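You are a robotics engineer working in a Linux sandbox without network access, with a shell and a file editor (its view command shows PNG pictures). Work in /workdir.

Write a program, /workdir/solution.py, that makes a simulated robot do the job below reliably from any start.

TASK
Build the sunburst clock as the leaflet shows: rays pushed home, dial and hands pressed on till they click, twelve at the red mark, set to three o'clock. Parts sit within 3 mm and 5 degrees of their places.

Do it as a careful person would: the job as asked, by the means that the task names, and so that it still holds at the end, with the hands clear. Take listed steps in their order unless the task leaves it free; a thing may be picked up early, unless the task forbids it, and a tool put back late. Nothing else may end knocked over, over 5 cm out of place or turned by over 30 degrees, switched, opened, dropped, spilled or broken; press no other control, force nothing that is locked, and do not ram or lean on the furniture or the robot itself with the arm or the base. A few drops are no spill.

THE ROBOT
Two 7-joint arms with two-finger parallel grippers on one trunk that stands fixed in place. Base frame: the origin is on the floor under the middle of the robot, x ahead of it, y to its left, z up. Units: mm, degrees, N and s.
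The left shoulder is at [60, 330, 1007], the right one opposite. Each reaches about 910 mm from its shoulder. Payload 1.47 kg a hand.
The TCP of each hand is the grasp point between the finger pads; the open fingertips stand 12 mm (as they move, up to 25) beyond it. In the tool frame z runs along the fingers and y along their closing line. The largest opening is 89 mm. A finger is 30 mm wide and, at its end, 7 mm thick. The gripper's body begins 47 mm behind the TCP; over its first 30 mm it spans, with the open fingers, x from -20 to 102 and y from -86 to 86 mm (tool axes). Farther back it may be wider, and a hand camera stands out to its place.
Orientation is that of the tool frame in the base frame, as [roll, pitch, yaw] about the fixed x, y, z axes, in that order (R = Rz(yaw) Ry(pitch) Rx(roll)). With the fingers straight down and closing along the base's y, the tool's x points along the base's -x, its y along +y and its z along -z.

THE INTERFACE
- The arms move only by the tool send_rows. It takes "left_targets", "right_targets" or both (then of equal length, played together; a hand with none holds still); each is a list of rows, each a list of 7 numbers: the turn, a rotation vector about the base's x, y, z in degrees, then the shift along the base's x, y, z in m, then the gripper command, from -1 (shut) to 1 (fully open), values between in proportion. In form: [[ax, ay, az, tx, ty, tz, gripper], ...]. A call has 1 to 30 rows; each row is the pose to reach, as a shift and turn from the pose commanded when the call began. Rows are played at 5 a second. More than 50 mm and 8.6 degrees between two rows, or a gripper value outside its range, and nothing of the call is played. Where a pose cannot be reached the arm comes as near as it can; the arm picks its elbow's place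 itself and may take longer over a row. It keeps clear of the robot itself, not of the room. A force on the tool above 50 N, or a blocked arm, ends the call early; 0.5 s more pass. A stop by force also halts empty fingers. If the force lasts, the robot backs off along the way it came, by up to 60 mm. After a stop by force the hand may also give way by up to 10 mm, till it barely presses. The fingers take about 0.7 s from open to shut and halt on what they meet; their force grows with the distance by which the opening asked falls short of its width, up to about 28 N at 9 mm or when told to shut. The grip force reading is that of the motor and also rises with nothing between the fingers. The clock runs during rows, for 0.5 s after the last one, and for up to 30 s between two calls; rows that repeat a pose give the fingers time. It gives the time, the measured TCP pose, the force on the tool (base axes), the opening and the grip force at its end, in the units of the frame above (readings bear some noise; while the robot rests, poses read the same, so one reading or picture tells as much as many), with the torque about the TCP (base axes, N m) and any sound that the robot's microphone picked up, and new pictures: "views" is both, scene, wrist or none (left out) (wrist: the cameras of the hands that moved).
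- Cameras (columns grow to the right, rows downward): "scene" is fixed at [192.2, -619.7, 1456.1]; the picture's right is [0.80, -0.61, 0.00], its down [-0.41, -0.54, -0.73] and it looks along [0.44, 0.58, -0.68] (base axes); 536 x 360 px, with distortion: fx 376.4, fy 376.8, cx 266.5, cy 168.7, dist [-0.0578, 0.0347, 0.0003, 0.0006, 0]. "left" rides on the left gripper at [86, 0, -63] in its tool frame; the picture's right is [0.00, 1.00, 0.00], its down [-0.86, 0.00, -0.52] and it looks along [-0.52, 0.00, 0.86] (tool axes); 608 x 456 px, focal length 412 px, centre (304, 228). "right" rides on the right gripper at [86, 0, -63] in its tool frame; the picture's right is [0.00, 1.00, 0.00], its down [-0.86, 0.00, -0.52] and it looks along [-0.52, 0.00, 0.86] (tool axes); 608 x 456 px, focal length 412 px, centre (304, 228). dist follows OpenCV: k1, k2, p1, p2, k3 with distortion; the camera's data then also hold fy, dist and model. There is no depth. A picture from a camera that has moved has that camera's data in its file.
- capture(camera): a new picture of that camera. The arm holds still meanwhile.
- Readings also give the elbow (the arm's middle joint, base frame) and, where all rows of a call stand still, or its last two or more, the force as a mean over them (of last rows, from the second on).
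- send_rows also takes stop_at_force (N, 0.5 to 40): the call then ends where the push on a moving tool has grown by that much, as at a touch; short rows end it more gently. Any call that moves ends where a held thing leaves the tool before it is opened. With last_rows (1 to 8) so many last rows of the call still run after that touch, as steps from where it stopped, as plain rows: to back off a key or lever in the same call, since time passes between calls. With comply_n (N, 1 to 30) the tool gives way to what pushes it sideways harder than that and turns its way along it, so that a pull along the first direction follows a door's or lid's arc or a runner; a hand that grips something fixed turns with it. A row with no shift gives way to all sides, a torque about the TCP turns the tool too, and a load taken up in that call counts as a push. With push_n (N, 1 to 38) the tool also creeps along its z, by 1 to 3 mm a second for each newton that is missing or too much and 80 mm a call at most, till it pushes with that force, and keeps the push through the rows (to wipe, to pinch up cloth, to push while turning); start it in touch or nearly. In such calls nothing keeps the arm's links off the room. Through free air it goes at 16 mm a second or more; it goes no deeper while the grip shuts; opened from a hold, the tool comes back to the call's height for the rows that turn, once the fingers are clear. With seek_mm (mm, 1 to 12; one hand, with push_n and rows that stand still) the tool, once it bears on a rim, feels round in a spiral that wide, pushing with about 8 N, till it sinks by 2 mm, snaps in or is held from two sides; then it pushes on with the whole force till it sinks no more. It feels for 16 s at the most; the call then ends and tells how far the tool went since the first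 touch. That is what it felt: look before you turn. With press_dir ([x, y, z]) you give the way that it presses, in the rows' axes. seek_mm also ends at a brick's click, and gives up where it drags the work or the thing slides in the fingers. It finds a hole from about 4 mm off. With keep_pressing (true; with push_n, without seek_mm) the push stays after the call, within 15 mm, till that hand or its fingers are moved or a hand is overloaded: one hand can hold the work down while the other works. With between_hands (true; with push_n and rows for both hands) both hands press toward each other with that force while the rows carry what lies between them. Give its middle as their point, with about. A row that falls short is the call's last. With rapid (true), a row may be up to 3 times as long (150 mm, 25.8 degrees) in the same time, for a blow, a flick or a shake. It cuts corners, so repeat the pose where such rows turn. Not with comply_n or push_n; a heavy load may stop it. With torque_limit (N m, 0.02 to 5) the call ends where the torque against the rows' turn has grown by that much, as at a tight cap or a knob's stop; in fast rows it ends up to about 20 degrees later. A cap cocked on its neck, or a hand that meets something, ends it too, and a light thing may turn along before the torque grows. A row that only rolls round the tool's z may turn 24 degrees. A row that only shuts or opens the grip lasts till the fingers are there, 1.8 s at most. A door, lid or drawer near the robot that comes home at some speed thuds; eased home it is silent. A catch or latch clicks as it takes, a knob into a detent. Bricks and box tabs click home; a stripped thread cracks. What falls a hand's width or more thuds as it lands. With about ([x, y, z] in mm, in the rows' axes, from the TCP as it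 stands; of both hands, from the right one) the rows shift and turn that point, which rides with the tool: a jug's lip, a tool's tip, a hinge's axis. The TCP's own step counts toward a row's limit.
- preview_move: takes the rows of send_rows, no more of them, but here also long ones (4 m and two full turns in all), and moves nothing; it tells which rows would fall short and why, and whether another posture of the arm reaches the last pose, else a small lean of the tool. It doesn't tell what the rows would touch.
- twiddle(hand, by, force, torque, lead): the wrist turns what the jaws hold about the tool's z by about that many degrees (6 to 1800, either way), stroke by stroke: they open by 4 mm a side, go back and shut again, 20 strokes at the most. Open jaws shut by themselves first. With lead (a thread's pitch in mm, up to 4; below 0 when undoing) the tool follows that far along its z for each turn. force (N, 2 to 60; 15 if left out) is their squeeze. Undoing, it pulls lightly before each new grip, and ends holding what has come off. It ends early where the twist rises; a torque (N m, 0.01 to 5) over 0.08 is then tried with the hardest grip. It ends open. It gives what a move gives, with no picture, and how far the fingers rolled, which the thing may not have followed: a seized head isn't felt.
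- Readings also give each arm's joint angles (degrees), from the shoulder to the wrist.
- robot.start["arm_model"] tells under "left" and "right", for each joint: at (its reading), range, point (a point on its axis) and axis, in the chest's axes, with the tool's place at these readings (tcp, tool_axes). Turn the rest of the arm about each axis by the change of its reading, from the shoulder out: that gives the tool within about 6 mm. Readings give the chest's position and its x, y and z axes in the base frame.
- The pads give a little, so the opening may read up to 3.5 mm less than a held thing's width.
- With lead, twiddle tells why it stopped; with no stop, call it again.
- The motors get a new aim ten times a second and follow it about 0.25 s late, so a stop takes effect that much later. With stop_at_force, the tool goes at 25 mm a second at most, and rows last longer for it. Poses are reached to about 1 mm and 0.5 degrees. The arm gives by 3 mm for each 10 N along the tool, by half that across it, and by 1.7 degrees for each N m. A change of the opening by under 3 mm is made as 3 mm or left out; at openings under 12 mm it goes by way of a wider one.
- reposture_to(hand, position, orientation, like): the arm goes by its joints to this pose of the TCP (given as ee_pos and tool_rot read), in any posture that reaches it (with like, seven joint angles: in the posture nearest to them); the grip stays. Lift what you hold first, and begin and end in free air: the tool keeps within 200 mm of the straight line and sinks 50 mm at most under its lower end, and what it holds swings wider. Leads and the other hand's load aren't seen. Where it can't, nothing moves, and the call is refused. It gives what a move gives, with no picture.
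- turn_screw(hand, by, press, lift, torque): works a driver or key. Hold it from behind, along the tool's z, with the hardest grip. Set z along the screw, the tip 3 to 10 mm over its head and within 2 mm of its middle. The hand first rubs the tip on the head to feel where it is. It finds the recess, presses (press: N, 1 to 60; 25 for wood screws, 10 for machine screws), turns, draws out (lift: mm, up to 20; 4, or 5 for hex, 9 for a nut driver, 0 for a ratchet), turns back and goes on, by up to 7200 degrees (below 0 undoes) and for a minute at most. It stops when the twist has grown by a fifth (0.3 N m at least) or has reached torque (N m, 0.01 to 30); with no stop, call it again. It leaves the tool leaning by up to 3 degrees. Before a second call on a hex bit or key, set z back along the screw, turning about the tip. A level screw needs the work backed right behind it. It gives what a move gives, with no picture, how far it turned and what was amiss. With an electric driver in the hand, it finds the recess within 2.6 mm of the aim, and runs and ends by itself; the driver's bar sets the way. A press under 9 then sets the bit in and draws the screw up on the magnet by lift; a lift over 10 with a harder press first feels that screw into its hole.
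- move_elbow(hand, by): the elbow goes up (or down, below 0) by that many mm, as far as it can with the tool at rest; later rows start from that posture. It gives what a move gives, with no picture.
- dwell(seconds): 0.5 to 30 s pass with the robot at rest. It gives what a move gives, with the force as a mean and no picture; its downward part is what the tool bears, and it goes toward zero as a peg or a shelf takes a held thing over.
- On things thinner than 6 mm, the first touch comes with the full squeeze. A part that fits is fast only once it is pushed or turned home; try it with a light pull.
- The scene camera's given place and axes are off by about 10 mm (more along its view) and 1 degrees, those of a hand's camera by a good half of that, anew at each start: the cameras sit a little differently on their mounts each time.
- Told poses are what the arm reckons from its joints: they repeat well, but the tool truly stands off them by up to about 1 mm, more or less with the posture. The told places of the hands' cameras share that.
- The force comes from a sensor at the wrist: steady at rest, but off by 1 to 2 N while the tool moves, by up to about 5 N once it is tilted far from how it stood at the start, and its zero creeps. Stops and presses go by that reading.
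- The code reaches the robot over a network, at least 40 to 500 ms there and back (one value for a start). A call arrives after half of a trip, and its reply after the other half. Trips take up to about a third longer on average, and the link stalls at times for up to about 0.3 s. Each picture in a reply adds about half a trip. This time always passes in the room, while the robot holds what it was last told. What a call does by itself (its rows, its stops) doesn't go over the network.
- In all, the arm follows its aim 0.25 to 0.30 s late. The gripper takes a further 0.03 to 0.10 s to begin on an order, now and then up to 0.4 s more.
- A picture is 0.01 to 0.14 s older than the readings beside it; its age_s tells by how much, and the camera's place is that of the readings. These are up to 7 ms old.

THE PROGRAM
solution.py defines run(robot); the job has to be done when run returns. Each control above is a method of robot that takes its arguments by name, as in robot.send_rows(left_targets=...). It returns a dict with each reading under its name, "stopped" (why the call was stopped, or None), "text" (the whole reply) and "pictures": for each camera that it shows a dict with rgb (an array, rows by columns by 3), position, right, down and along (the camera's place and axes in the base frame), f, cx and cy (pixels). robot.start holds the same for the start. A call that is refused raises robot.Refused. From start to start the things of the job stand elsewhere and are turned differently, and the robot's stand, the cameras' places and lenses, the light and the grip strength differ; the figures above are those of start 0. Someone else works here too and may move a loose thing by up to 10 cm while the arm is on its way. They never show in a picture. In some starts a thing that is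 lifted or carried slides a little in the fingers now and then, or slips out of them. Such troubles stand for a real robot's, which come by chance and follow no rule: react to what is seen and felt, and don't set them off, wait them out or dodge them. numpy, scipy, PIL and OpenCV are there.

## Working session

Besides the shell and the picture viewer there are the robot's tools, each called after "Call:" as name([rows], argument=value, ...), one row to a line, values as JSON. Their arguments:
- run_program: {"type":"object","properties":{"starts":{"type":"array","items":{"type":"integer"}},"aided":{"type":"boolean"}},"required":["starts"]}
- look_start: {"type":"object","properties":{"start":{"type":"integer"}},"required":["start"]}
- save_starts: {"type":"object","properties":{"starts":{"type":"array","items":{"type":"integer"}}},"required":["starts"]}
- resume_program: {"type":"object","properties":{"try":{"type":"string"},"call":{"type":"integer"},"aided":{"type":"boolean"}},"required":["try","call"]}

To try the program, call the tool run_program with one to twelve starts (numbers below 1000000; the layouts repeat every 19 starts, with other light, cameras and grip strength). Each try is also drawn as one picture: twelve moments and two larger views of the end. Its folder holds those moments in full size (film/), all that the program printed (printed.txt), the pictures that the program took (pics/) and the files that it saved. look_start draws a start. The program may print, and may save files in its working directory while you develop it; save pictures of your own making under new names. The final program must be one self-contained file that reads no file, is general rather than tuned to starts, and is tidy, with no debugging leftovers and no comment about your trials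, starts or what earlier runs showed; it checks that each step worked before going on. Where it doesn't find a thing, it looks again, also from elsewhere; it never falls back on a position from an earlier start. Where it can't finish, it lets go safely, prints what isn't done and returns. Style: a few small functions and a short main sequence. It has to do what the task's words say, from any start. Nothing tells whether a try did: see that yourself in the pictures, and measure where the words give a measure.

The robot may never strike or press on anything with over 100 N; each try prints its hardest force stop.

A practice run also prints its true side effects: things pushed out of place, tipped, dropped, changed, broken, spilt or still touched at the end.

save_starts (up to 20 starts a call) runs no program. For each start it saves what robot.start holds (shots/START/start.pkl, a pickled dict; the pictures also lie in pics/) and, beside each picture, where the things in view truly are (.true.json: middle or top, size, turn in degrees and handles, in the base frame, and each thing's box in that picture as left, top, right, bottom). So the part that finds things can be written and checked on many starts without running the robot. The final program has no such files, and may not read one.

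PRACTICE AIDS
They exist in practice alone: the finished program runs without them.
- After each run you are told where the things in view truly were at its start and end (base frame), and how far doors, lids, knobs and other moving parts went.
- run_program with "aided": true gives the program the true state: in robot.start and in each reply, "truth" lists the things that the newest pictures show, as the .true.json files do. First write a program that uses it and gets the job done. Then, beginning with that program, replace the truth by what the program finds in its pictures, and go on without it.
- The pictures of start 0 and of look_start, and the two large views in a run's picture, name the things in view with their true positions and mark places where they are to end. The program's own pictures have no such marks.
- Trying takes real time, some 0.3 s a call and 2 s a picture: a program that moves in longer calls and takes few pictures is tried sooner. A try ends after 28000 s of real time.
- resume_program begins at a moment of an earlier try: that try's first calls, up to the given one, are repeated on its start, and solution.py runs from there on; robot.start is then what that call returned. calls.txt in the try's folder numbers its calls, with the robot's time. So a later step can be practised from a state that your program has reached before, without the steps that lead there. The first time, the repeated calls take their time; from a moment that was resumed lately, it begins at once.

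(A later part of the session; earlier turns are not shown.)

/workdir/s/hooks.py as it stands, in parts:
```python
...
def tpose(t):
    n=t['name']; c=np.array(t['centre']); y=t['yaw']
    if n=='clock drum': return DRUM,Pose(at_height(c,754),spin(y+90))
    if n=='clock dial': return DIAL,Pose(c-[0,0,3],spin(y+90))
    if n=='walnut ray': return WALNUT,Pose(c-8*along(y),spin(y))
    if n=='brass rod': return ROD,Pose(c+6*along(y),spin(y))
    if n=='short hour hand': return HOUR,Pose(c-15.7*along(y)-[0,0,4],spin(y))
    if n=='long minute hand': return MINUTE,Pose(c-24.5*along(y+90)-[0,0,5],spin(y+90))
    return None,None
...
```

```bash
cd /workdir/s; cat e_handling.py f_rays.py
```

```text
# ---------------------------------------------------------------- handling

CARRY = 70      # height over the table at which parts travel


def lowest(tool, gap, normal=UP):
    """Level of the fingers' lowest corner, along a normal."""
    x, y, z = normal @ tool.axes
    return normal @ tool.place + fingertip(gap) * z - 15 * abs(x) - (gap / 2 + 7) * abs(y)


def grip_axes(arm, kind, part):
    """The most upright way to hold a part that the arm can reach, with the camera well off the table."""
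    frame = part.axes if kind is WALNUT else turn(tilt_of(part.axes[:, 2])) @ spin(part.heading)
    if kind is DIAL:
        frame = turn(tilt_of(part.axes[:, 2])) @ spin(arm.outward(part.place))
    options = [(abs(pitch) + 2.5 * abs(roll) + flip / 20,
                frame @ turn([roll, 0, 0]) @ turn([0, pitch, 0]) @ tool_axes(flip))
               for pitch, roll, flip in product(range(-48, 49, 3), range(-27, 28, 3), (0, 180))]
    for _, axes in sorted(options, key=lambda option: option[0]):
        if axes[2, 0] > -0.25 and arm.reaches(part.place, axes[:, 2]):
            return axes
    raise Setback(f"the {kind.name} is out of reach")


def grip_pose(job, kind, part, axes):
    """Where the tool grips a part: between the fingertips, toward their low corner if they lean."""
    normal = UP if kind.lying else part.axes[:, 2]
    floor = max(job.table, part.place[2] - kind.under) if kind.lying else normal @ part.place
    corner = -10 * np.clip(normal @ axes[:, 0] / 0.42, -1, 1)
    tool = Pose(part([0, 0, kind.grip]) - axes @ [corner, 0, fingertip(kind.width) - 4.5], axes)
    deepest = min(lowest(tool, gap, normal) for gap in (kind.width, kind.opening))
    return tool.shifted(max(0, floor + 1.2 - deepest) * normal)


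def close_on(arm, kind, tool):
    """Comes down round a part and grips it."""
    arm.opening = kind.opening
    if arm.feel(tool) > (10 if kind is ROD else 6):
        raise Setback(f"the fingers met something on the way to the {kind.name}")
    if arm.readings["stopped"]:
        arm.ease(arm.pose.shifted(0.7 * UP))
    arm.grip(kind)


def pick_up(job, arm, kind, view, part):
    """Takes a second, closer look at a part, grips and lifts it. Gives its pose in the tool's frame."""
    arm.opening = WIDE_OPEN if kind is DIAL else kind.opening
    for doubt in ((8, 8, 8, *np.array(kind.doubt[3:]) + [1, 5, 0]), (3, 3, 3, 3, 3, 2)):
        tool = grip_pose(job, kind, part, grip_axes(arm, kind, part))
        arm.go(tool.nudged([0, 0, -45, 0, 0, 0]))
        part, before = expect([view, arm.view()], kind, part, doubt), part
        if np.linalg.norm(part.place - before.place) < 12:
            break
    close_on(arm, kind, grip_pose(job, kind, part, grip_axes(arm, kind, part)))
    held = arm.pose.inverse() @ part
    held.place[1] = 0
    arm.go(arm.pose.shifted(max(20, job.table + CARRY - part.place[2]) * UP))
    return held


def bring_over(job, arm, tool):
    """Carries what the hand holds to just over a pose of the tool."""
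    arm.go(Pose(at_height(tool.place, max(arm.tcp[2], tool.place[2] + 20)), tool.axes))
    arm.go(tool.shifted(20 * UP))
    if arm.gap < 5:
        raise Setback("the part has slipped from the fingers")


def lay_down(job, arm, kind, held, pose):
    """Lays a ray on the table, with the jaws level."""
    x = unit(held.axes[:, 0] * [1, 0, 1])
    y = np.array([0, np.sign(held.axes[1, 1]), 0])
    tool = pose @ Pose(held.place, np.c_[x, y, np.cross(x, y)]).inverse()
    tool = tool.shifted(max(0.5, job.table + 1 - lowest(tool, kind.width)) * UP)
    bring_over(job, arm, tool)
    arm.feel(tool)
    arm.jaws(kind.opening)
    arm.rise(job.table + 100)


def let_go(job, arm):
    """Sets down whatever the hand holds, opens it and takes it out of the way."""
    if arm.opening == 0 and arm.gap > 3:
        arm.feel(arm.pose.shifted((job.table - lowest(arm.pose, arm.gap)) * UP))
    if arm.opening == 0:
        arm.jaws(min(arm.gap + 14, WIDE_OPEN))
    arm.move(arm.pose.shifted(max(0, job.table + 130 - arm.tcp[2]) * UP))
    arm.park()


def grip_spindle(job, arm, toward, camera_side):
    axes = tool_axes(camera_side, 20, toward)
    offset = 10.5 * UP - 22 * axes[:, 2]
    arm.opening = WIDE_OPEN
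    arm.go(Pose(job.clock.place + offset + 75 * UP, axes))
    job.clock = level(job, expect([arm.view()], DRUM, job.clock, (6, 6, 0.3, 0.1, 0.1, 4)))
    arm.opening = DRUM.opening
    arm.go(Pose(job.clock.place + offset + 30 * UP, axes))
    close_on(arm, DRUM, Pose(job.clock.place + offset, axes))


def turn_clock(job, arm, heading):
    """Lifts the clock by its spindle and sets it down on the work spot, its red mark at that heading."""
    for _ in range(5):
        if abs(wrap(heading - job.clock.heading)) < 6 and apart(job.clock.place, job.spot) < 6:
            return
        toward = arm.outward(job.clock.place) - np.clip(wrap(heading - job.clock.heading), -75, 75) / 2
        grip_spindle(job, arm, toward, toward)
        angle, shift = np.clip(wrap(heading - job.clock.heading), -75, 75), at_height(job.spot - job.clock.place, 0)
        lift, offset = UP * (7 if np.linalg.norm(shift) < 12 else 20), arm.tcp - job.clock.place
        parts = np.linspace(0, 1, int(max(abs(angle) / 5, np.linalg.norm(shift) / 15)) + 2)
        path = [(0, 0.5), *((t, 1) for t in parts), (1, 1), (1, 0.6), (1, 0.3), (1, 0.1), (1, 0), (1, 0)]
        if not arm.play([(angle * t * UP, spin(angle * t) @ offset - offset + shift * t + lift * up) for t, up in path]):
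            raise Setback("the clock did not turn freely")
        job.clock = Pose(job.clock.place + shift, spin(job.clock.heading + angle))
        arm.jaws(DRUM.opening)
        arm.rise(job.table + 110)
    raise Setback("the clock does not stay where it is put")

# ---------------------------------------------------------------- the rays

SOCKET_HEIGHT = 11
TENON = 24
DROOP = np.array([0, 0, -1.3, 0, 2.0, 0])       # of a ray in its socket
SOCKETS = {WALNUT: range(0, 360, 60), ROD: range(30, 360, 60)}     # counted from the red mark


def in_socket(job, kind, socket, out=0.0):
    """Pose of a ray in line with a socket, so far short of home."""
    heading = job.clock.heading + socket
    return Pose(at_height(job.clock.place + (kind.home + out) * along(heading), job.table + SOCKET_HEIGHT), spin(heading))


def on_table(job, kind, place, heading):
    return Pose(at_height(place, job.table + kind.lying), spin(heading) @ turn([0, -kind.sag, 0]))


def short_of_home(job, kind, socket, ray):
    """How far a ray sticks out of this socket, or None if it is not in it."""
    home = in_socket(job, kind, socket)
    out, aside, _ = home.local(ray.place)
    return out if -5 < out < TENON - 3 and abs(aside) < 4 and abs(wrap(ray.heading - home.heading)) < 6 else None


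def inspect(job, arm, kind):
    """Looks at the clock and tells for each socket how far its ray is short of home, or None if it has none."""
    view, state = find_clock(job, arm), {}
    for socket in SOCKETS[kind]:
        fits = [locate([view], kind, in_socket(job, kind, socket, out).nudged(DROOP), (4, 1.5, 0.3, 0.3, 0.3, 1), 1)
                for out in (0, 13)]
        ray = max(fits, key=lambda pose: pose.score)
        seen = (ray.score + view.agreement(kind, ray, kind.looks[-1][0])) / 2 > 0.45
        state[socket] = short_of_home(job, kind, socket, ray) if seen else None
    return state


def fetch_ray(job, arm, kind, socket):
    """Brings the nearest loose ray and lays it on the table before a socket."""
    def loose(_, ray):
        return all(short_of_home(job, kind, other, ray) is None for other in SOCKETS[kind])

    held = pick_up(job, arm, kind, *find(job, arm, kind, wanted=loose))
    before = in_socket(job, kind, socket, TENON + 10)
    ray = on_table(job, kind, before.place, before.heading)
    lay_down(job, arm, kind, held, ray)
    return ray


def hold_both(job, arm, kind, ray):
    """The other hand takes the spindle, this one the ray, upright. Gives the ray's pose in the tool's frame."""
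    arm.opening = WIDE_OPEN
    arm.go(Pose(ray.place + 150 * UP, tool_axes(ray.heading)))
    grip_spindle(job, arm.partner, ray.heading, ray.heading + 180)
    view = arm.view()
    job.clock = level(job, expect([view], DRUM, job.clock, (3, 3, 0.3, 0.1, 0.1, 2)))
    ray = expect([view], kind, ray, (9, 9, 0.3, 0.3, 0.3, 8))
    tool = grip_pose(job, kind, ray, tool_axes(ray.heading))
    arm.opening = kind.opening
    arm.go(tool.shifted(25 * UP))
    close_on(arm, kind, tool)
    held = arm.pose.inverse() @ ray
    held.place[1] = 0
    return held


def start_tenon(job, arm, kind, socket, held):
    """Lines the ray up with the socket and feels its tenon in. Gives the ray's pose in the tool's frame."""
    mouth = in_socket(job, kind, socket, TENON + 3)
    arm.settle(arm.pose.shifted((SOCKET_HEIGHT - kind.lying) * UP))
    arm.settle(in_socket(job, kind, socket, TENON + 8) @ held.inverse())
    view = arm.view()
    held = view.tool.inverse() @ expect([view], kind, view.tool @ held, (1, 1.5, 0.1, 0.1, 0.1, 4))
    for aside, up in ((0, 0), (0, 1.3), (0, -1.3), (1.3, 0), (-1.3, 0), (0, 2.6), (0, -2.6)):
        tool = mouth.nudged([0, aside, up, 0, 0, 0]) @ held.inverse()
        arm.settle(tool)
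        idle = arm.steady_force()
        arm.ease(tool.shifted(-9 * mouth.axes[:, 0]))
        if (arm.steady_force() - idle) @ mouth.axes[:, 0] < 1.5:
            return held
        arm.ease(tool)
    arm.settle(in_socket(job, kind, socket, TENON + 10) @ held.inverse())
    raise Setback(f"the {kind.name} does not enter its socket")


def push_home(job, arm, kind, socket, held, squeeze):
    """Slides the ray in, then both hands press toward each other by so many mm and relax."""
    home = in_socket(job, kind, socket)
    inward = -home.axes[:, 0]
    arm.ease(arm.pose.shifted(home.local(arm.pose(held.place))[0] * inward))
    for parts in ((0.25, 0.5, 0.75, 1, 1, 1), (-0.3, -0.6, -0.85, -0.85)):
        against = arm.partner.rows([(np.zeros(3), -inward * squeeze * t) for t in parts])
        if not arm.play([(np.zeros(3), inward * squeeze * t) for t in parts], **against):
            raise Setback("the push was stopped")


def fit_ray(job, arm, kind, socket, out):
    """Gets one ray home: a new one, or the one that sticks out of this socket by so much."""
    turn_clock(job, arm, job.lanes[kind] - socket)
    ray = fetch_ray(job, arm, kind, socket) if out is None else in_socket(job, kind, socket, out).nudged(DROOP)
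    held = hold_both(job, arm, kind, ray)
    if out is None:
        held = start_tenon(job, arm, kind, socket, held)
    push_home(job, arm, kind, socket, held, 7 if out is None else 16)
    for hand, opening in ((arm, kind.opening), (arm.partner, DRUM.opening)):
        hand.jaws(opening)
        hand.rise(job.table + 130)
    arm.partner.park()


def fit_next_ray(job, arm, kind):
    """True once all six rays of a kind are seen home."""
    state = inspect(job, arm, kind)
    todo = [socket for socket, out in state.items() if out is None or out > 1.5]
    if todo:
        socket = min(todo, key=lambda socket: abs(wrap(job.lanes[kind] - socket - job.clock.heading - 2)))
        fit_ray(job, arm, kind, socket, state[socket])
    return not todo
```

```bash
cd /workdir/s; cat g_face.py z_main.py
```

```text
# ---------------------------------------------------------------- dial and hands

SPINDLE_HEIGHT = 28.5
POINTING = {DIAL: 0, HOUR: -90, MINUTE: 0}      # from the red mark, at three o'clock


def on_spindle(job, kind, heading):
    return Pose(job.clock.place + kind.home * UP, spin(heading))


def see_face(job, arm):
    """Finds the clock with its dial on; the rays tell where the hidden mark is. Gives a view and the dial."""
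    view, dial = find(job, arm, DIAL, [job.clock.place], height=370)
    job.clock = level(job, Pose(dial.place, job.clock.axes))
    dial = expect([view], DIAL, on_spindle(job, DIAL, dial.heading), (2, 2, 0.5, 0.2, 0.2, 1))
    rays = [ray for ray in detect(view, WALNUT, job.table) if abs(apart(ray.place, dial.place) - WALNUT.home) < 6]
    if len(rays) < 3:
        raise Setback("the rays do not show round the dial")
    turned_by = np.mean([wrap(heading_of(ray.place - dial.place) - job.clock.heading, 60) for ray in rays])
    job.clock = level(job, Pose(dial.place, spin(job.clock.heading + turned_by)))
    return view, dial


def put_on(job, arm, kind, held, dial=None):
    """Lowers the part in the hand over the spindle until it rests."""
    heading = job.clock.heading + POINTING[kind]
    if kind is DIAL:
        heading = arm.outward(job.clock.place) - heading_of(held.inverse().axes[:, 0])
    over = (SPINDLE_HEIGHT + (8 if kind is DIAL else 4) - kind.home) * UP
    bring_over(job, arm, on_spindle(job, kind, heading).shifted(over) @ held.inverse())
    for _ in range(2):
        view = arm.view()
        held = view.tool.inverse() @ expect([view], kind, view.tool @ held, (3, 3, 1, 2, 3, 8))
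        if dial:
            dial = expect([view], DIAL, dial, (3, 3, 0.3, 0.1, 0.1, 2))
            job.clock.place[:2] = dial.place[:2]
        seated = on_spindle(job, kind, heading) @ held.inverse()
        arm.settle(seated.shifted(over))
    arm.heard = ""
    for _ in range(3):
        if arm.feel(seated.shifted(at_height(arm.tcp - seated.place, 1.5))) < 2:
            job.placed.add(kind)
            return
        arm.play([STILL] * 2, push_n=5, seek_mm=3, press_dir=[0, 0, -1])
    arm.rise(job.table + 130)
    raise Setback(f"the {kind.name} does not slide onto the spindle")


def press(arm, limit, twist=0.0):
    """Presses straight down until it clicks or the force is reached, twists if asked, and eases off."""
    start, idle = arm.tcp, arm.steady_force()
    force, sent = np.zeros(3), np.zeros(3)
    while force[2] < limit and start[2] - arm.tcp[2] < 14 and sent[2] > -45 and not arm.heard:
        step = np.array([*(0.8 * force[:2]), -min(3.5, 1 + (limit - force[2]) / 3)])
        if not arm.play([(np.zeros(3), step * t) for t in (0.5, 1, 1, 1)]):
            raise Setback("the press was stopped")
        sent, force = sent + step, arm.read("wrist_force") - idle
    if twist:
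        arm.play([(twist * t * UP, np.zeros(3)) for t in np.linspace(0, 1, int(abs(twist) / 4) + 3)])
    arm.play([(np.zeros(3), (arm.tcp - start - sent) * t) for t in (0.3, 0.6, 1, 1)])


def grip_hub(job, arm, kind, part, camera_side):
    """Takes a part that sits on the spindle, from straight above."""
    tool = grip_pose(job, kind, part, tool_axes(camera_side))
    arm.opening = kind.opening
    arm.go(tool.shifted(35 * UP))
    close_on(arm, kind, tool)


def press_top(job, arm, kind, part):
    """Presses on a hand's hub with the fingertips."""
    arm.jaws(8 if kind is HOUR else 3)
    tool = Pose(part.place + (fingertip(arm.opening) + 10) * UP, tool_axes(part.heading))
    arm.go(tool.shifted(12 * UP))
    arm.feel(tool)
    press(arm, 38)


def withdraw(job, arm, kind):
    if arm.heard:
        job.clicked.add(kind)
    arm.jaws(kind.opening)
    arm.rise(job.table + 130)


def set_right(job, arm, kind, part):
    """Turns a part on the spindle to where it must point and presses it on. True if nothing was left to do."""
    error = wrap(job.clock.heading + POINTING[kind] - part.heading)
    if kind in job.clicked and abs(error) < 2.5:
        return True
    arm.heard = ""
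    if kind is not DIAL and abs(error) < 2.5:
        press_top(job, arm, kind, part)
    else:
        grip_hub(job, arm, kind, part, arm.outward(part.place) - error / 2 if kind is DIAL else part.heading)
        if kind in job.clicked:
            press(arm, 18, twist=error)
        else:
            arm.play([(error * t * UP, np.zeros(3)) for t in np.linspace(0, 1, int(abs(error) / 8) + 3)])
            if abs(error) < 10:
                press(arm, 38 if kind is DIAL else 16)
    withdraw(job, arm, kind)
    return False


def fit_dial(job):
    """One step toward a dial that is pressed on with its twelve at the red mark. True once it is."""
    if DIAL in job.placed:
        arm = job.nearer_arm()
        arm.partner.park()
        return set_right(job, arm, DIAL, see_face(job, arm)[1])
    arm = job.right
    with suppress(Setback):
        find_clock(job, arm)
    put_on(job, arm, DIAL, pick_up(job, arm, DIAL, *find(job, arm, DIAL)))
    withdraw(job, arm, DIAL)
    return False


def see_hand(job, arm, kind):
    """Finds a hand that sits on the spindle."""
    view = arm.look_down(job.clock.place, 220)
    tried = [on_spindle(job, kind, job.clock.heading + POINTING[kind] + angle) for angle in range(-180, 180, 3)]
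    guess = max(tried, key=lambda pose: view.agreement(kind, pose, DARK))
    return expect([view], kind, guess, (1, 1, 0.3, 0.2, 0.2, 3))


def fit_hand(job, kind):
    """One step toward a hand that is pressed on and shows three o'clock. True once it is."""
    def fits(view, pose):
        brass = view.colour(pose(ring(5.3, 8, 12)[:, :3]), YELLOW) > 0.2
        return brass == (kind is MINUTE) and apart(pose.place, job.clock.place) > 5

    arm = job.left
    dial = see_face(job, arm)[1]
    if kind in job.placed:
        return set_right(job, arm, kind, see_hand(job, arm, kind))
    put_on(job, arm, kind, pick_up(job, arm, kind, *find(job, arm, kind, wanted=fits, height=220)), dial)
    press(arm, 16)
    withdraw(job, arm, kind)
    return False

# ---------------------------------------------------------------- the job


def get_ready(job):
    """Calibrates both cameras and picks the place to work at."""
    for arm in (job.right, job.left):
        if not arm.mount.any():
            arm.partner.park()
            job.table = (calibrate(job, arm) + job.table) / 2 if arm.partner.mount.any() else calibrate(job, arm)
    choose_spot(job, *survey(job))
    return True


def persist(job, step, rounds):
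    """Repeats a step until it reports that it is done; after a setback the hands let go first."""
    for _ in range(rounds):
        try:
            if step():
                return True
        except (Setback, job.left.robot.Refused) as setback:
            print("Trying again:", setback)
            for arm in sorted((job.left, job.right), key=lambda arm: arm.tcp[2]):
                let_go(job, arm)
    return False


def run(robot):
    job = Job(robot)
    steps = [("finding the drum", lambda: get_ready(job), 5),
             ("walnut rays", lambda: fit_next_ray(job, job.left, WALNUT), 16),
             ("brass rods", lambda: fit_next_ray(job, job.right, ROD), 16),
             ("dial", lambda: fit_dial(job), 10),
             ("hour hand", lambda: fit_hand(job, HOUR), 8),
             ("minute hand", lambda: fit_hand(job, MINUTE), 8)]
    while steps and persist(job, *steps[0][1:]):
        steps.pop(0)
        job.left.park()
        job.right.park()
    for arm in (job.left, job.right):
        let_go(job, arm)
    print("Not done: " + ", ".join(step[0] for step in steps) if steps else "The clock is built.")
```

```bash
cd /workdir/s; sed -i "s/y=t\['yaw'\]/y=t.get('yaw',0)/; s/c=np.array(t\['centre'\])/c=np.array(t.get('centre',[0,0,0]))/" hooks.py; head -5 hooks.py
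```

```text
np.set_printoptions(precision=1,suppress=True,linewidth=200)
SEEN=[]
def tpose(t):
    n=t['name']; c=np.array(t.get('centre',[0,0,0])); y=t.get('yaw',0)
    if n=='clock drum': return DRUM,Pose(at_height(c,754),spin(y+90))
```

Call:
resume_program(try="020_start1", call=370, aided=true)

```text
start 1: the program ran to its end; ended at 2030 s after 645 calls; force stops 0; side effects: sun ray on the floor; sun ray on the floor; sun ray on the floor; picture: runs/023_start1/film.png
truly, at the start (base frame, mm): clock drum middle [659.0, -94.0, 756.0], turned -173.0 degrees; walnut ray middle [564.0, 190.0, 752.0], turned -96.0 degrees; brass rod middle [538.0, -425.0, 750.0], turned -91.0 degrees; walnut ray middle [610.0, 185.0, 752.0], turned -96.0 degrees; brass rod middle [573.0, -425.0, 750.0], turned -91.0 degrees; walnut ray middle [656.0, 180.0, 752.0], turned -96.0 degrees; brass rod middle [608.0, -426.0, 750.0], turned -91.0 degrees; walnut ray middle [701.0, 175.0, 752.0], turned -96.0 degrees; brass rod middle [846.0, -346.0, 737.0], turned -6.0 degrees; walnut ray middle [747.0, 170.0, 752.0], turned -96.0 degrees; brass rod middle [550.0, -562.0, 737.0], turned -5.0 degrees; walnut ray middle [793.0, 165.0, 752.0], turned -96.0 degrees; brass rod middle [713.0, -428.0, 750.0], turned -91.0 degrees; clock dial middle [821.0, -475.0, 754.0], turned 16.0 degrees; short hour hand middle [636.0, 286.0, 742.0], turned -6.0 degrees; long minute hand middle [754.0, 274.0, 743.0], turned -96.0 degrees
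truly, at the end (base frame, mm): clock drum middle [621.0, -95.0, 756.0], turned 104.0 degrees; walnut ray middle [546.0, -19.0, 739.0], turned 135.0 degrees; brass rod middle [530.0, -70.0, 740.0], turned 166.0 degrees; walnut ray middle [413.0, -150.0, 13.0], turned 103.0 degrees; brass rod middle [597.0, -4.0, 740.0], turned 105.0 degrees; walnut ray middle [700.0, -175.0, 738.0], turned -44.0 degrees; brass rod middle [338.0, -55.0, 7.0], turned 115.0 degrees; brass rod middle [554.0, -162.0, 740.0], turned -134.0 degrees; walnut ray middle [664.0, 63.0, 734.0], turned 165.0 degrees; brass rod middle [688.0, -29.0, 740.0], turned 46.0 degrees; walnut ray middle [391.0, -149.0, 4.0], turned 7.0 degrees; brass rod middle [712.0, -124.0, 740.0], turned -19.0 degrees; clock dial middle [819.0, -482.0, 754.0], turned 22.0 degrees; rod rest middle [692.0, -454.0, 741.0], turned -85.0 degrees; ray rest middle [681.0, 203.0, 739.0], turned -96.0 degrees; yellow t-shirt middle [725.0, 670.0, 732.0], its own corners (two of the hem, then the upper outer ends) [[520.0, 519.0, 732.0], [520.0, 820.0, 733.0], [826.0, 900.0, 733.0], [826.0, 439.0, 733.0]], the middle of its top edge [905.0, 670.0, 732.0], 100% lying open
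Trying again: the drum is not where it was
Trying again: the drum is not where it was
Trying again: the right hand did not get where it was sent
Trying again: no brass rod is in sight
Trying again: no brass rod is in sight
Trying again: no brass rod is in sight
Not done: brass rods, dial, hour hand, minute hand
calls 645 cpu 75
```

```bash
cd /workdir/runs/023_start1; ls; cut -c1-220 log.txt | head -220
```

```text
all.txt
calls.txt
film
film.png
log.txt
pics
printed.txt
solution.py
tape.pkl
calibrate right table 730.3 mount [1.48, 4.68, 6.72, 0.54, -0.2, 0.45]
calibrate left table 729.4 mount [3.9, 5.18, -5.75, -0.24, 0.03, -0.1]
choose_spot [620. -96.   0.] walnut ray:55 brass rod:-75
  6 find drum  <[620.3 -95.9 752.2] h-124.2 t[ 0. -0.] s0.97> err [ 0.3 -0.6 -1.8] -0.2
    6 see drum <[620.4 -95.9 753.8] h-124.2 t[-0. -0.] s0.97> moved [-0.   0.  -0.1] err [ 0.3 -0.6 -0.2] -0.2
  6 inspect 30:None 90:None 150:None 210:None 270:None 330:None
6 fit_ray  right brass rod 30 None
6 turn_clock  right -105
    8 see drum <[620.5 -96.1 753.9] h-124.1 t[-0.  0.] s0.96> moved [0.1 0.2 0. ] err [ 0.4 -0.4 -0.1] -0.1
  11 close_on right drum gap 9.6 off [ 0.4 -0.2  0.9] tilt [  4.5 -19.5] j7 -0.7
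14 fetch_ray  right brass rod 30
  18 find brass rod  <[ 852.5 -346.5  736.4] h-5.6 t[0.  0.2] s0.89> err [ 0.5  0.2 -0.6] 0.4
    20 see brass rod <[ 852.3 -346.4  735. ] h-5.7 t[-0.4 -3.1] s0.90> moved [-0.2  0.2 -1.4] err [ 0.3  0.3 -2. ] 0.3
    21 ! stopped in row 12 (right hand): the force on the tool changed by as much as was asked; the commanded pose now lies on the row's line, as far along as the tool got None ["stopped in row 12 (right hand): the force
    21 pr [ 0.4 -0.3  0.2] [ 851.3 -346.7  766.8] 21.6
  23 close_on right brass rod gap 10.4 off [-2.2  0.5  6.6] tilt [ -2.2 -21. ] j7 -2.2
29 hold_both  right brass rod <[ 655.2 -227.4  736.8] h-75.0 t[-2.7 -0.7] s0.00>
    32 see drum <[620.6 -95.6 753.9] h-104.9 t[-0. -0.] s0.96> moved [-0.5  0.5  0.1] err [ 0.7 -0.2 -0.1] 0.1
  35 close_on left drum gap 10.0 off [-0.5 -0.  -0.5] tilt [-19.3  -5.2] j7 162.1
    36 see drum <[620.3 -94.2 753.9] h-104.8 t[0. 0.] s0.91> moved [-1.3 -0.7  0. ] err [-0.9  0.1 -0.1] 0.2
    36 see brass rod <[ 658.  -225.7  736.8] h-73.8 t[-2.7 -0.7] s0.94> moved [-0.9  3.1 -0.1] err [ 0.1  0.3 -0.2] 0.2
  39 close_on right brass rod gap 12.0 off [-0.3  0.  -0.4] tilt [ 0. -0.] j7 64.2
39 start_tenon  right brass rod 30 <[-0.   0.  20.1] h0.1 t[-0.3  2.4] s0.00>
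    43 see brass rod <[ 655.3 -223.3  740.8] h-74.9 t[0.2 0. ] s0.88> moved [-0.   0.1 -0. ] err [ 0.4 -0.4 -0.2] 0.1
    47 force [ 0.5 -0.5 -0.6] tcp [ 654.2 -220.   760.4] | other [0.4 0.9 0.7] [618.2 -88.5 784.5]
    49 force [ 0.6 -0.6 -0.2] tcp [ 651.6 -210.6  761.5] | other [0.7 0.6 0.6] [618.2 -88.5 784.5]
49 push_home  right brass rod 30 <[-0.1 -0.1 20.2] h0.0 t[-0.3  2.4] s0.00> 7
    51 push [ 4.4 -8.6 -0.6] [ 647.2 -195.   761.8] | other [-4.  10.3  3.3] [621.1 -90.8 784.3]
    52 push [ 0.4 -3.  -0.6] [ 646.9 -193.   761.3] | other [1.1 2.2 0.7] [619.4 -88.9 784.4]
  59 find drum  <[620.7 -96.  752.1] h-105.9 t[0. 0.] s0.97> err [ 0.1 -0.3 -1.9] 0.1
    59 see drum <[620.7 -96.  753.8] h-105.9 t[ 0. -0.] s0.97> moved [-0.   0.  -0.1] err [ 0.1 -0.2 -0.2] 0.1
  59 inspect 30:-1.9 90:None 150:None 210:None 270:None 330:None
59 fit_ray  right brass rod 330 None
59 turn_clock  right -405
    61 see drum <[620.8 -95.9 753.8] h-105.8 t[-0.  0.] s0.97> moved [-0.1  0.1 -0. ] err [-0.  -0.2 -0.2] 0.2
  64 close_on right drum gap 10.0 off [-0.2 -0.2  0.6] tilt [ -2.7 -19.8] j7 30.9
67 fetch_ray  right brass rod 330
  71 find brass rod  <[ 556.  -562.4  732.7] h-5.0 t[-0.1 -1.2] s0.96> err [ 0.   0.1 -4.3] -0.0
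    73 see brass rod <[ 555.2 -562.4  735.6] h-5.0 t[-0.4 -3.6] s0.91> moved [-0.7 -0.1  3. ] err [-0.7  0.  -1.4] 0.0
  75 close_on right brass rod gap 12.4 off [0.1 0.5 0.5] tilt [-0.4 -3.6] j7 -42.5
81 hold_both  right brass rod <[ 655.2 -227.4  736.8] h-75.0 t[-2.7 -0.7] s0.00>
    84 see drum <[620.1 -95.3 753.9] h-49.0 t[-0. -0.] s0.93> moved [-0.4  0.6  0.1] err [ 0.3 -0.1 -0.1] -0.0
  87 close_on left drum gap 10.0 off [ 0.2 -0.   0.1] tilt [-19.3  -5.2] j7 163.9
    88 see drum <[620.1 -93.8 753.9] h-49.0 t[0. 0.] s0.91> moved [-1.1  1.   0.1] err [-1.5  0.2 -0.1] -0.0
    88 see brass rod <[ 653.6 -226.6  736.8] h-75.2 t[-2.7 -0.7] s0.94> moved [-1.1 -1.3 -0. ] err [-0.1  0.1 -0.2] -0.2
  91 close_on right brass rod gap 12.4 off [-0.3  0.5 -0.1] tilt [ 0. -0.] j7 62.8
91 start_tenon  right brass rod 330 <[ 0.6  0.  20.4] h0.1 t[0.  2.9] s0.00>
    94 see brass rod <[ 645.5 -226.   740.9] h-78.8 t[-0.3  0.2] s0.88> moved [ 0.6  0.1 -0. ] err [ 0.2  0.3 -0.1] 0.2
    96 force [ 0.6 -0.8 -0.5] tcp [ 644.5 -220.1  761. ] | other [0.  0.7 0.5] [618.3 -88.  785.1]
    98 force [ 0.7 -0.6 -0.4] tcp [ 643.4 -212.1  761.9] | other [-0.1  0.4  0.8] [618.3 -88.  785.1]
98 push_home  right brass rod 330 <[ 1.2 -0.1 20.4] h-0.1 t[0.  2.9] s0.00> 7
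    100 push [ 3.5 -8.4 -1. ] [ 639.7 -194.5  762.1] | other [-3.9 10.7  4.1] [620.7 -89.6 785.3]
    101 push [ 0.4 -2.9  0. ] [ 639.5 -193.5  761.7] | other [2.  2.3 0.6] [619.3 -88.3 785.2]
  108 find drum  <[619.9 -96.7 752.3] h-50.2 t[0. 0.] s0.97> err [ 0.5 -0.5 -1.7] -0.2
    108 see drum <[619.9 -96.7 753.8] h-50.2 t[-0. -0.] s0.97> moved [ 0.   0.  -0.1] err [ 0.5 -0.5 -0.2] -0.2
  108 inspect 30:-0.4 90:None 150:None 210:None 270:None 330:-1.8
108 fit_ray  right brass rod 270 None
108 turn_clock  right -345
    110 see drum <[619.8 -96.7 753.8] h-50.1 t[-0.  0.] s0.98> moved [-0.1 -0.1 -0. ] err [ 0.4 -0.6 -0.2] -0.1
  113 close_on right drum gap 10.0 off [ 0.5 -0.2  0.2] tilt [ -3.5 -19.7] j7 29.6
116 fetch_ray  right brass rod 270
  120 find brass rod  <[ 607.2 -433.3  744.6] h-91.1 t[-0.8 -0. ] s0.92> err [ 1.3 -0.7 -5.4] -0.1
    122 see brass rod <[ 607.7 -432.3  750.2] h-91.2 t[-1.  0.] s0.85> moved [-0.9  0.5  5.7] err [ 0.3 -0.2  0.2] -0.2
  124 close_on right brass rod gap 12.4 off [ 0.1 -0.3 -0. ] tilt [-1.  0.] j7 62.8
130 hold_both  right brass rod <[ 655.2 -227.4  736.8] h-75.0 t[-2.7 -0.7] s0.00>
    133 see drum <[619.9 -96.4 754. ] h11.2 t[-0. -0.] s0.94> moved [-0.2 -0.3  0.1] err [-0.2 -0.4 -0. ] 0.2
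  136 close_on left drum gap 10.0 off [-0.1 -0.1  0.6] tilt [-19.3  -5.2] j7 164.0
    137 see drum <[619.8 -95.  753.9] h11.1 t[0. 0.] s0.88> moved [0.2 1.4 0. ] err [-0.   1.1 -0.1] 0.1
    137 see brass rod <[ 654.8 -227.1  736.8] h-75.3 t[-2.7 -0.7] s0.95> moved [-0.3 -0.3 -0. ] err [-0.6  0.4 -0.2] -0.3
  140 close_on right brass rod gap 12.4 off [-0.2  0.4 -1.1] tilt [ 0. -0.] j7 69.3
140 start_tenon  right brass rod 270 <[ 0.6  0.  19.4] h-0.1 t[-0.1  3.1] s0.00>
    145 see brass rod <[ 646.  -226.7  741.2] h-79.0 t[ 0.3 -0.1] s0.86> moved [ 0.4  0.1 -0. ] err [-0.2 -0.1  0.2] -0.0
    147 force [ 0.4 -0.5 -0.7] tcp [ 644.5 -221.6  760.4] | other [0.5 0.3 1. ] [617.8 -89.2 785.6]
    149 force [ 0.6 -0.6 -0.8] tcp [ 643.1 -213.   760.5] | other [0.1 0.8 1.1] [617.8 -89.2 785.6]
149 push_home  right brass rod 270 <[ 0.9 -0.1 19.4] h0.0 t[-0.1  3.1] s0.00> 7
    151 push [ 2.9 -7.8 -1.1] [ 639.7 -195.8  760.5] | other [-3.8  9.9  3.5] [619.6 -90.9 785.4]
    152 push [ 1.4 -2.4 -1. ] [ 638.8 -195.   760.5] | other [0.3 1.8 0.9] [618.7 -90.1 785.3]
  159 find drum  <[620.  -97.  752.4] h9.8 t[-0.  0.] s0.96> err [-0.9  0.2 -1.6] -0.2
    159 see drum <[620.1 -97.  753.8] h9.9 t[-0. -0.] s0.95> moved [ 0.  -0.  -0.1] err [-0.9  0.2 -0.2] -0.1
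  159 inspect 30:-0.2 90:None 150:None 210:None 270:-1.7 330:-0.8
159 fit_ray  right brass rod 210 None
159 turn_clock  right -285
    161 see drum <[620.6 -96.8 753.9] h9.9 t[-0.  0.] s0.98> moved [0.5 0.2 0. ] err [-0.4  0.3 -0.1] -0.1
  164 close_on right drum gap 10.0 off [-0.4  0.1 -0.6] tilt [ -3.5 -19.7] j7 41.2
167 fetch_ray  right brass rod 210
  171 find brass rod  <[602.1   6.3 736.2] h99.1 t[-0.9 -0.2] s0.76> err [ 0.6  0.9 -3.8] 0.1
    173 see brass rod <[602.6   5.2 739.3] h98.9 t[-0.5 -0.2] s0.67> moved [-1.3 -0.4  3. ] err [-0.7  0.5 -0.7] -0.1
  175 close_on right brass rod gap 12.0 off [-0.3 -0.5  0.5] tilt [-0.5 -0.2] j7 -47.1
    177 ! None thud, thud ['heard: thud, thud']
    180 ! stopped in row 7 (right hand): the force on the tool changed by as much as was asked; the commanded pose now lies on the row's line, as far along as the tool got None ["stopped in row 7 (right hand): the force 
    180 pr [ 0.5 -0.2 -1.8] [ 655.1 -225.5  763.1] 12.0
182 hold_both  right brass rod <[ 655.2 -227.4  736.8] h-75.0 t[-2.7 -0.7] s0.00>
    185 see drum <[632.5 -95.6 753.9] h78.2 t[-0.  0.] s0.19> moved [  3.6 -12.    0. ] err [-32.   -0.7  -0.1] -178.8
Trying again: the drum is not where it was
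  191 find drum  <[ 625.1 -127.3  751.8] h-102.7 t[-0.  0.] s0.96> err [ 0.5 -0.9 -2.2] 0.3
    191 see drum <[ 625.1 -127.1  753.8] h-102.7 t[ 0. -0.] s0.95> moved [-0.2  0.  -0.1] err [ 0.3 -0.8 -0.2] 0.3
  191 inspect 30:2.7 90:None 150:None 210:None 270:None 330:0.6
191 fit_ray  right brass rod 30 2.7
191 turn_clock  right -105
    193 see drum <[ 625.1 -127.3  753.8] h-102.7 t[0. 0.] s0.97> moved [ 0.2  0.  -0. ] err [ 0.5 -0.8 -0.2] 0.3
  196 close_on right drum gap 10.0 off [-0.5  0.   0.3] tilt [  7.1 -18.7] j7 16.3
199 hold_both  right brass rod <[ 647.1 -197.1  739.5] h-75.0 t[1.9 0.5] s0.00>
    202 see drum <[620.8 -95.8 753.9] h-105.3 t[-0. -0.] s0.93> moved [-0.4  0.7  0.1] err [ 0.8 -0.  -0.1] -0.3
  205 close_on left drum gap 10.0 off [-0.5  0.  -0.5] tilt [-19.3  -5.2] j7 163.4
    206 see drum <[620.4 -94.7 753.9] h-105.2 t[ 0. -0.] s0.93> moved [-0.9 -0.6  0. ] err [-1.3  0.  -0.1] -0.2
    206 see brass rod <[ 646.6 -194.2  739.6] h-75.0 t[1.9 0.5] s0.70> moved [-3.   0.3 -0. ] err [-0.6  0.2 -0.4] 0.0
  209 close_on right brass rod gap 12.0 off [-0.5  0.2 -0.2] tilt [ 0. -0.] j7 89.6
209 push_home  right brass rod 30 <[ 0.3  0.  20.4] h-0.0 t[ 0.2 -2.1] s0.00> 16
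    211 push [  6.8 -17.    0.2] [ 646.7 -195.5  760.6] | other [-7.1 17.6  5.3] [623.7 -95.  783.8]
    212 push [-1.5 -0.7  0.5] [ 645.1 -190.6  760.1] | other [2.5 0.4 1.3] [619.5 -90.2 783.8]
  219 find drum  <[619.9 -95.3 752.1] h-106.9 t[-0. -0.] s0.96> err [ 0.3 -0.  -1.9] 0.1
    219 see drum <[619.9 -95.3 753.8] h-106.9 t[-0. -0.] s0.95> moved [-0.   0.  -0.1] err [ 0.3 -0.  -0.2] 0.1
  219 inspect 30:-1.9 90:None 150:None 210:None 270:None 330:-1.2
219 fit_ray  right brass rod 90 None
219 turn_clock  right -165
    221 see drum <[619.8 -95.6 753.8] h-106.9 t[-0.  0.] s0.96> moved [ 0.4  0.1 -0. ] err [ 0.7  0.  -0.2] 0.1
  224 close_on right drum gap 10.0 off [-0.5 -0.6 -0.1] tilt [ 15.7 -12.4] j7 -36.9
227 fetch_ray  right brass rod 90
  231 find brass rod  <[512.1 -71.9 741.7] h168.5 t[-0.2 -0.8] s0.63> err [-0.2  1.   4.7] -0.5
    234 see brass rod <[511.8 -71.3 736.1] h169.5 t[-0.8 -3.2] s0.73> moved [ 0.4 -0.6 -5.6] err [ 0.2  0.5 -0.9] 0.5
  236 close_on right brass rod gap 12.0 off [-0.1 -0.1  0.2] tilt [-0.8 -3.2] j7 -132.4
    238 ! None thud ['heard: thud']
    241 ! stopped in row 3 (right hand): the force on the tool changed by as much as was asked; the commanded pose now lies on the row's line, as far along as the tool got None ["stopped in row 3 (right hand): the force 
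    241 pr [ 0.2 -0.2 -0.3] [ 654.5 -225.3  776.1] 12.0
243 hold_both  right brass rod <[ 655.2 -227.4  736.8] h-75.0 t[-2.7 -0.7] s0.00>
    246 see drum <[ 621.6 -101.   753.9] h-164.9 t[-0. -0.] s0.06> moved [-0.2  5.2  0. ] err [158.8 -91.7  -0.1] 109.1
Trying again: the drum is not where it was
  256 find drum  <[ 518.4 -253.   752. ] h85.8 t[-0.  0.] s0.96> err [-0.1  0.6 -2. ] -0.2
    256 see drum <[ 518.4 -253.   753.8] h85.8 t[-0. -0.] s0.95> moved [-0.  -0.  -0.1] err [-0.1  0.6 -0.2] -0.2
  256 inspect 30:-1.5 90:None 150:None 210:None 270:None 330:None
256 fit_ray  right brass rod 210 None
256 turn_clock  right -285
    258 see drum <[ 518.6 -253.1  753.8] h85.8 t[-0.  0.] s0.97> moved [-0.  -0.2 -0.1] err [-0.1  0.4 -0.2] -0.2
  261 close_on right drum gap 9.6 off [-0.2 -0.1 -0. ] tilt [  5.2 -19.3] j7 -53.9
264 fetch_ray  right brass rod 210
  268 find brass rod  <[ 746.8 -220.4  733. ] h-84.0 t[-1.3 -0.2] s0.96> err [ 1.4  0.  -4. ] -0.0
    270 see brass rod <[ 747.2 -219.5  736.2] h-83.9 t[-3.5 -0.4] s0.88> moved [-0.8  0.4  3.2] err [ 0.6  0.5 -0.8] 0.1
  272 close_on right brass rod gap 12.4 off [ 0.3  0.6 -0.1] tilt [-3.5 -0.4] j7 77.1
278 hold_both  right brass rod <[ 655.2 -227.4  736.8] h-75.0 t[-2.7 -0.7] s0.00>
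    281 see drum <[620.7 -96.8 754. ] h75.6 t[-0. -0.] s0.94> moved [-0.6 -0.8  0.1] err [-0.9  0.1 -0. ] -0.4
  284 close_on left drum gap 10.0 off [-0.4  0.1  0.5] tilt [-19.3  -5.2] j7 165.6
    285 see drum <[620.  -95.2 753.9] h75.6 t[-0.  0.] s0.89> moved [1.3 1.  0. ] err [ 0.7  0.1 -0.1] -0.4
    285 see brass rod <[ 655.5 -226.2  736.8] h-75.1 t[-2.7 -0.7] s0.94> moved [-1.   0.6 -0. ] err [-0.6  0.1 -0.2] -0.1
  288 close_on right brass rod gap 12.4 off [0.4 0.  0.5] tilt [ 0. -0.] j7 56.7
288 start_tenon  right brass rod 210 <[-0.  0. 21.] h0.1 t[-0.2  2.9] s0.00>
    295 see brass rod <[ 656.2 -224.6  740.6] h-74.2 t[-0.1  0.1] s0.87> moved [ 0.4  0.1 -0. ] err [-0.   0.6 -0.4] -0.2
    299 force [ 0.4 -0.7 -0.4] tcp [ 655.1 -219.9  762. ] | other [-0.2  1.1  1.7] [618.3 -89.4 785.5]
    301 force [ 0.4 -0.9 -0.4] tcp [ 652.4 -211.6  761.8] | other [-0.2  0.9  1.5] [618.3 -89.5 785.5]
301 push_home  right brass rod 210 <[ 0.3 -0.1 21. ] h-0.1 t[-0.2  2.9] s0.00> 7
    303 push [ 5.4 -8.  -2.2] [ 648.  -195.5  762.8] | other [-4.7  8.6  4.4] [620.6 -91.9 785.5]
    304 push [ 0.6 -2.7 -0.2] [ 647.6 -194.2  762.3] | other [0.1 1.7 1.2] [619.1 -90.4 785.5]
  311 find drum  <[620.4 -97.2 752.1] h74.9 t[-0.  0.] s0.96> err [-0.3  0.5 -1.9] -0.1
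    311 see drum <[620.5 -97.2 753.8] h74.9 t[-0. -0.] s0.95> moved [-0.  -0.  -0.1] err [-0.3  0.5 -0.2] -0.1
  311 inspect 30:-0.5 90:None 150:None 210:-1.8 270:None 330:None
311 fit_ray  right brass rod 150 None
311 turn_clock  right -225
    313 see drum <[620.6 -97.1 753.8] h74.9 t[-0.  0.] s0.97> moved [ 0.1 -0.1 -0.1] err [-0.2  0.3 -0.2] -0.1
  316 close_on right drum gap 10.0 off [-0.1  0.7  0.2] tilt [ -2.6 -19.8] j7 12.1
319 fetch_ray  right brass rod 150
  323 find brass rod  <[ 706.7 -454.3  744.8] h-85.2 t[-1.1 -0.1] s0.91> err [ 1.2 -0.9 -5.2] -0.2
    325 see brass rod <[ 707.  -453.3  750.6] h-85.3 t[-1.2 -0.2] s0.81> moved [-0.8  0.3  5.8] err [ 0.3 -0.6  0.6] -0.3
  327 close_on right brass rod gap 12.4 off [-0.2 -0.   0.2] tilt [-1.2 -0.2] j7 54.7
333 hold_both  right brass rod <[ 655.2 -227.4  736.8] h-75.0 t[-2.7 -0.7] s0.00>
    336 see drum <[619.3 -95.7 753.9] h130.1 t[0. 0.] s0.91> moved [0.7 0.3 0.1] err [-0.7  0.3 -0.1] 0.1
  339 close_on left drum gap 10.0 off [-0.6 -0.  -0.1] tilt [-19.3  -5.2] j7 165.7
    340 see drum <[618.5 -94.3 753.9] h130.0 t[0. 0.] s0.90> moved [ 1.6 -0.4  0.1] err [ 0.8 -0.1 -0.1] 0.0
    340 see brass rod <[ 655.3 -226.5  736.8] h-75.4 t[-2.7 -0.7] s0.94> moved [-0.8  0.3 -0. ] err [-0.4 -0.1 -0.2] -0.4
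  343 close_on right brass rod gap 12.0 off [0.8 0.6 0.8] tilt [ 0. -0.] j7 61.3
343 start_tenon  right brass rod 150 <[ 0.4  0.  21.3] h0.1 t[0.  2.9] s0.00>
    348 see brass rod <[ 641.8 -226.   741.2] h-79.4 t[-0.4  0. ] s0.88> moved [-0.   0.1 -0. ] err [ 0.1 -0.4  0.2] -0.4
    350 force [ 0.7 -0.4 -0.2] tcp [ 640.9 -222.3  762.5] | other [0.2 0.5 1.6] [616.6 -88.5 784.9]
    352 force [ 0.1 -0.8 -0.4] tcp [ 639.6 -213.1  761.8] | other [0.4 0.5 1.6] [616.6 -88.5 784.9]
352 push_home  right brass rod 150 <[ 0.4 -0.1 21.3] h-0.2 t[0.  2.9] s0.00> 7
    354 push [ 2.4 -7.5 -0.6] [ 637.4 -196.3  762.5] | other [-2.8  9.7  4. ] [618.8 -90.6 785.1]
    355 push [ 0.3 -2.1 -0.5] [ 636.6 -195.2  762.2] | other [1.  1.6 1.5] [617.7 -89.5 784.8]
  362 find drum  <[618.4 -96.2 752.4] h129.7 t[-0.  0.] s0.95> err [ 0.3  0.6 -1.6] -0.3
    362 see drum <[618.4 -96.2 753.8] h129.7 t[-0. -0.] s0.94> moved [-0.  -0.  -0.1] err [ 0.2  0.6 -0.2] -0.3
  362 inspect 30:3.9 90:None 150:-2.1 210:1.1 270:None 330:None
362 fit_ray  right brass rod 90 None
362 turn_clock  right -165
    364 see drum <[618.3 -96.2 754. ] h129.6 t[0. 0.] s0.98> moved [0.1 0.1 0.1] err [ 0.4  0.7 -0. ] -0.4
  367 close_on right drum gap 9.6 off [-0.1  0.3 -0. ] tilt [ -3.5 -19.7] j7 25.5
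370 fetch_ray  right brass rod 90
  374 find brass rod  <[697.  -25.3 738.8] h39.9 t[-0.4  0.4] s0.79> err [-0.5  0.2 -1.2] -1.1
    376 see brass rod <[697.3 -25.6 738.8] h40.4 t[-0.8  0.7] s0.77> moved [ 0.  -0.4  0. ] err [-0.5 -0.3 -1.2] -0.6
  378 close_on right brass rod gap 12.0 off [ 0.2 -0.4  0.3] tilt [-0.8  0.7] j7 -11.2
Trying again: the right hand did not get where it was sent
    381 ! stopped in row 6 (right hand): the force on the tool changed by as much as was asked; the commanded pose now lies on the row's line, as far along as the tool got None ["stopped in row 6 (right hand): the force 
    381 pr [-2.6 -1.9 -2.7] [ 650.  -226.4  800.1] 18.4
  388 find drum  <[ 578.7 -153.7  752.1] h106.7 t[-0. -0.] s0.98> err [ 0.4  0.2 -1.9] -0.3
    388 see drum <[ 578.8 -153.4  753.8] h106.7 t[ 0. -0.] s0.97> moved [ 0.2 -0.2 -0.1] err [ 0.6 -0.  -0.2] -0.3
  388 inspect 30:0.7 90:None 150:-1.7 210:4.7 270:None 330:None
388 fit_ray  right brass rod 210 4.7
388 turn_clock  right -285
    390 see drum <[ 578.6 -153.8  753.8] h106.5 t[-0.  0.] s0.97> moved [-0.3  0.3 -0. ] err [ 0.3  0.3 -0.2] -0.5
  393 close_on right drum gap 9.6 off [0.2 0.9 0.5] tilt [ 11.4 -16.5] j7 -35.5
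396 hold_both  right brass rod <[ 647.6 -199.   739.5] h-75.0 t[1.9 0.5] s0.00>
    399 see drum <[623.2 -97.4 753.9] h75.0 t[ 0. -0.] s0.84> moved [-0.5 -3.4  0.1] err [-2.3 -0.7 -0.1] -2.0
  402 close_on left drum gap 10.0 off [-0.5 -0.   0.6] tilt [-19.3  -5.2] j7 164.7
    403 see drum <[622.  -93.4 754. ] h76.0 t[0. 0.] s0.91> moved [3.5 2.2 0.1] err [ 2.5  0.6 -0. ] -1.0
    403 see brass rod <[ 651.3 -196.5  739.6] h-75.1 t[1.9 0.5] s0.74> moved [-1.5  4.2 -0. ] err [-0.4 -0.1 -1.4] -0.1
  406 close_on right brass rod gap 12.0 off [-0.5 -0.2 -0.7] tilt [ 0. -0.] j7 70.4
406 push_home  right brass rod 210 <[-0.1  0.  19.8] h0.0 t[-0.2 -2.1] s0.00> 16
    408 push [  7.  -19.4  -0.1] [ 649.8 -195.8  759.2] | other [-5.7 18.5  1.2] [628.3 -96.1 785.4]
    409 push [-0.1 -3.4  0.1] [ 648.7 -190.9  758.9] | other [0.7 3.1 0.6] [623.7 -91.6 785.5]
  416 find drum  <[622.9 -96.1 752. ] h72.5 t[-0.  0.] s0.96> err [-0.1  0.1 -2. ] -0.5
    416 see drum <[622.9 -96.1 753.8] h72.5 t[-0. -0.] s0.95> moved [-0.  -0.  -0.1] err [-0.1  0.  -0.2] -0.5
  416 inspect 30:3.2 90:None 150:-1.0 210:-1.0 270:None 330:None
416 fit_ray  right brass rod 270 None
416 turn_clock  right -345
    418 see drum <[623.1 -96.2 753.8] h72.5 t[-0.  0.] s0.96> moved [-0.  -0.2 -0. ] err [-0.2 -0.2 -0.2] -0.5
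  421 close_on right drum gap 10.0 off [-0.9  0.3 -0.2] tilt [ 15.6 -12.5] j7 -60.8
424 fetch_ray  right brass rod 270
  428 find brass rod  <[ 567.2 -465.7  744.5] h-85.2 t[-1.  -0.1] s0.91> err [ 0.7 -0.4 -5.5] -0.2
    430 see brass rod <[ 567.6 -464.7  750.5] h-85.3 t[-1.2  0. ] s0.82> moved [-0.8  0.5  6. ] err [-0.2  0.1  0.5] -0.3
  432 close_on right brass rod gap 12.4 off [-0.4 -0.2  0.2] tilt [-1.2  0. ] j7 88.7
438 hold_both  right brass rod <[ 655.2 -227.4  736.8] h-75.0 t[-2.7 -0.7] s0.00>
    441 see drum <[620.9 -95.7 754. ] h14.0 t[-0. -0.] s0.91> moved [0.9 0.1 0.1] err [-0.3 -0.6 -0. ] 0.0
  444 close_on left drum gap 10.0 off [ 0.1  0.5 -0.7] tilt [-19.3  -5.2] j7 166.4
    445 see drum <[620.8 -93.5 753.9] h14.2 t[0. 0.] s0.89> moved [0.5 2.1 0.1] err [ 0.1  1.5 -0.1] 0.2
```

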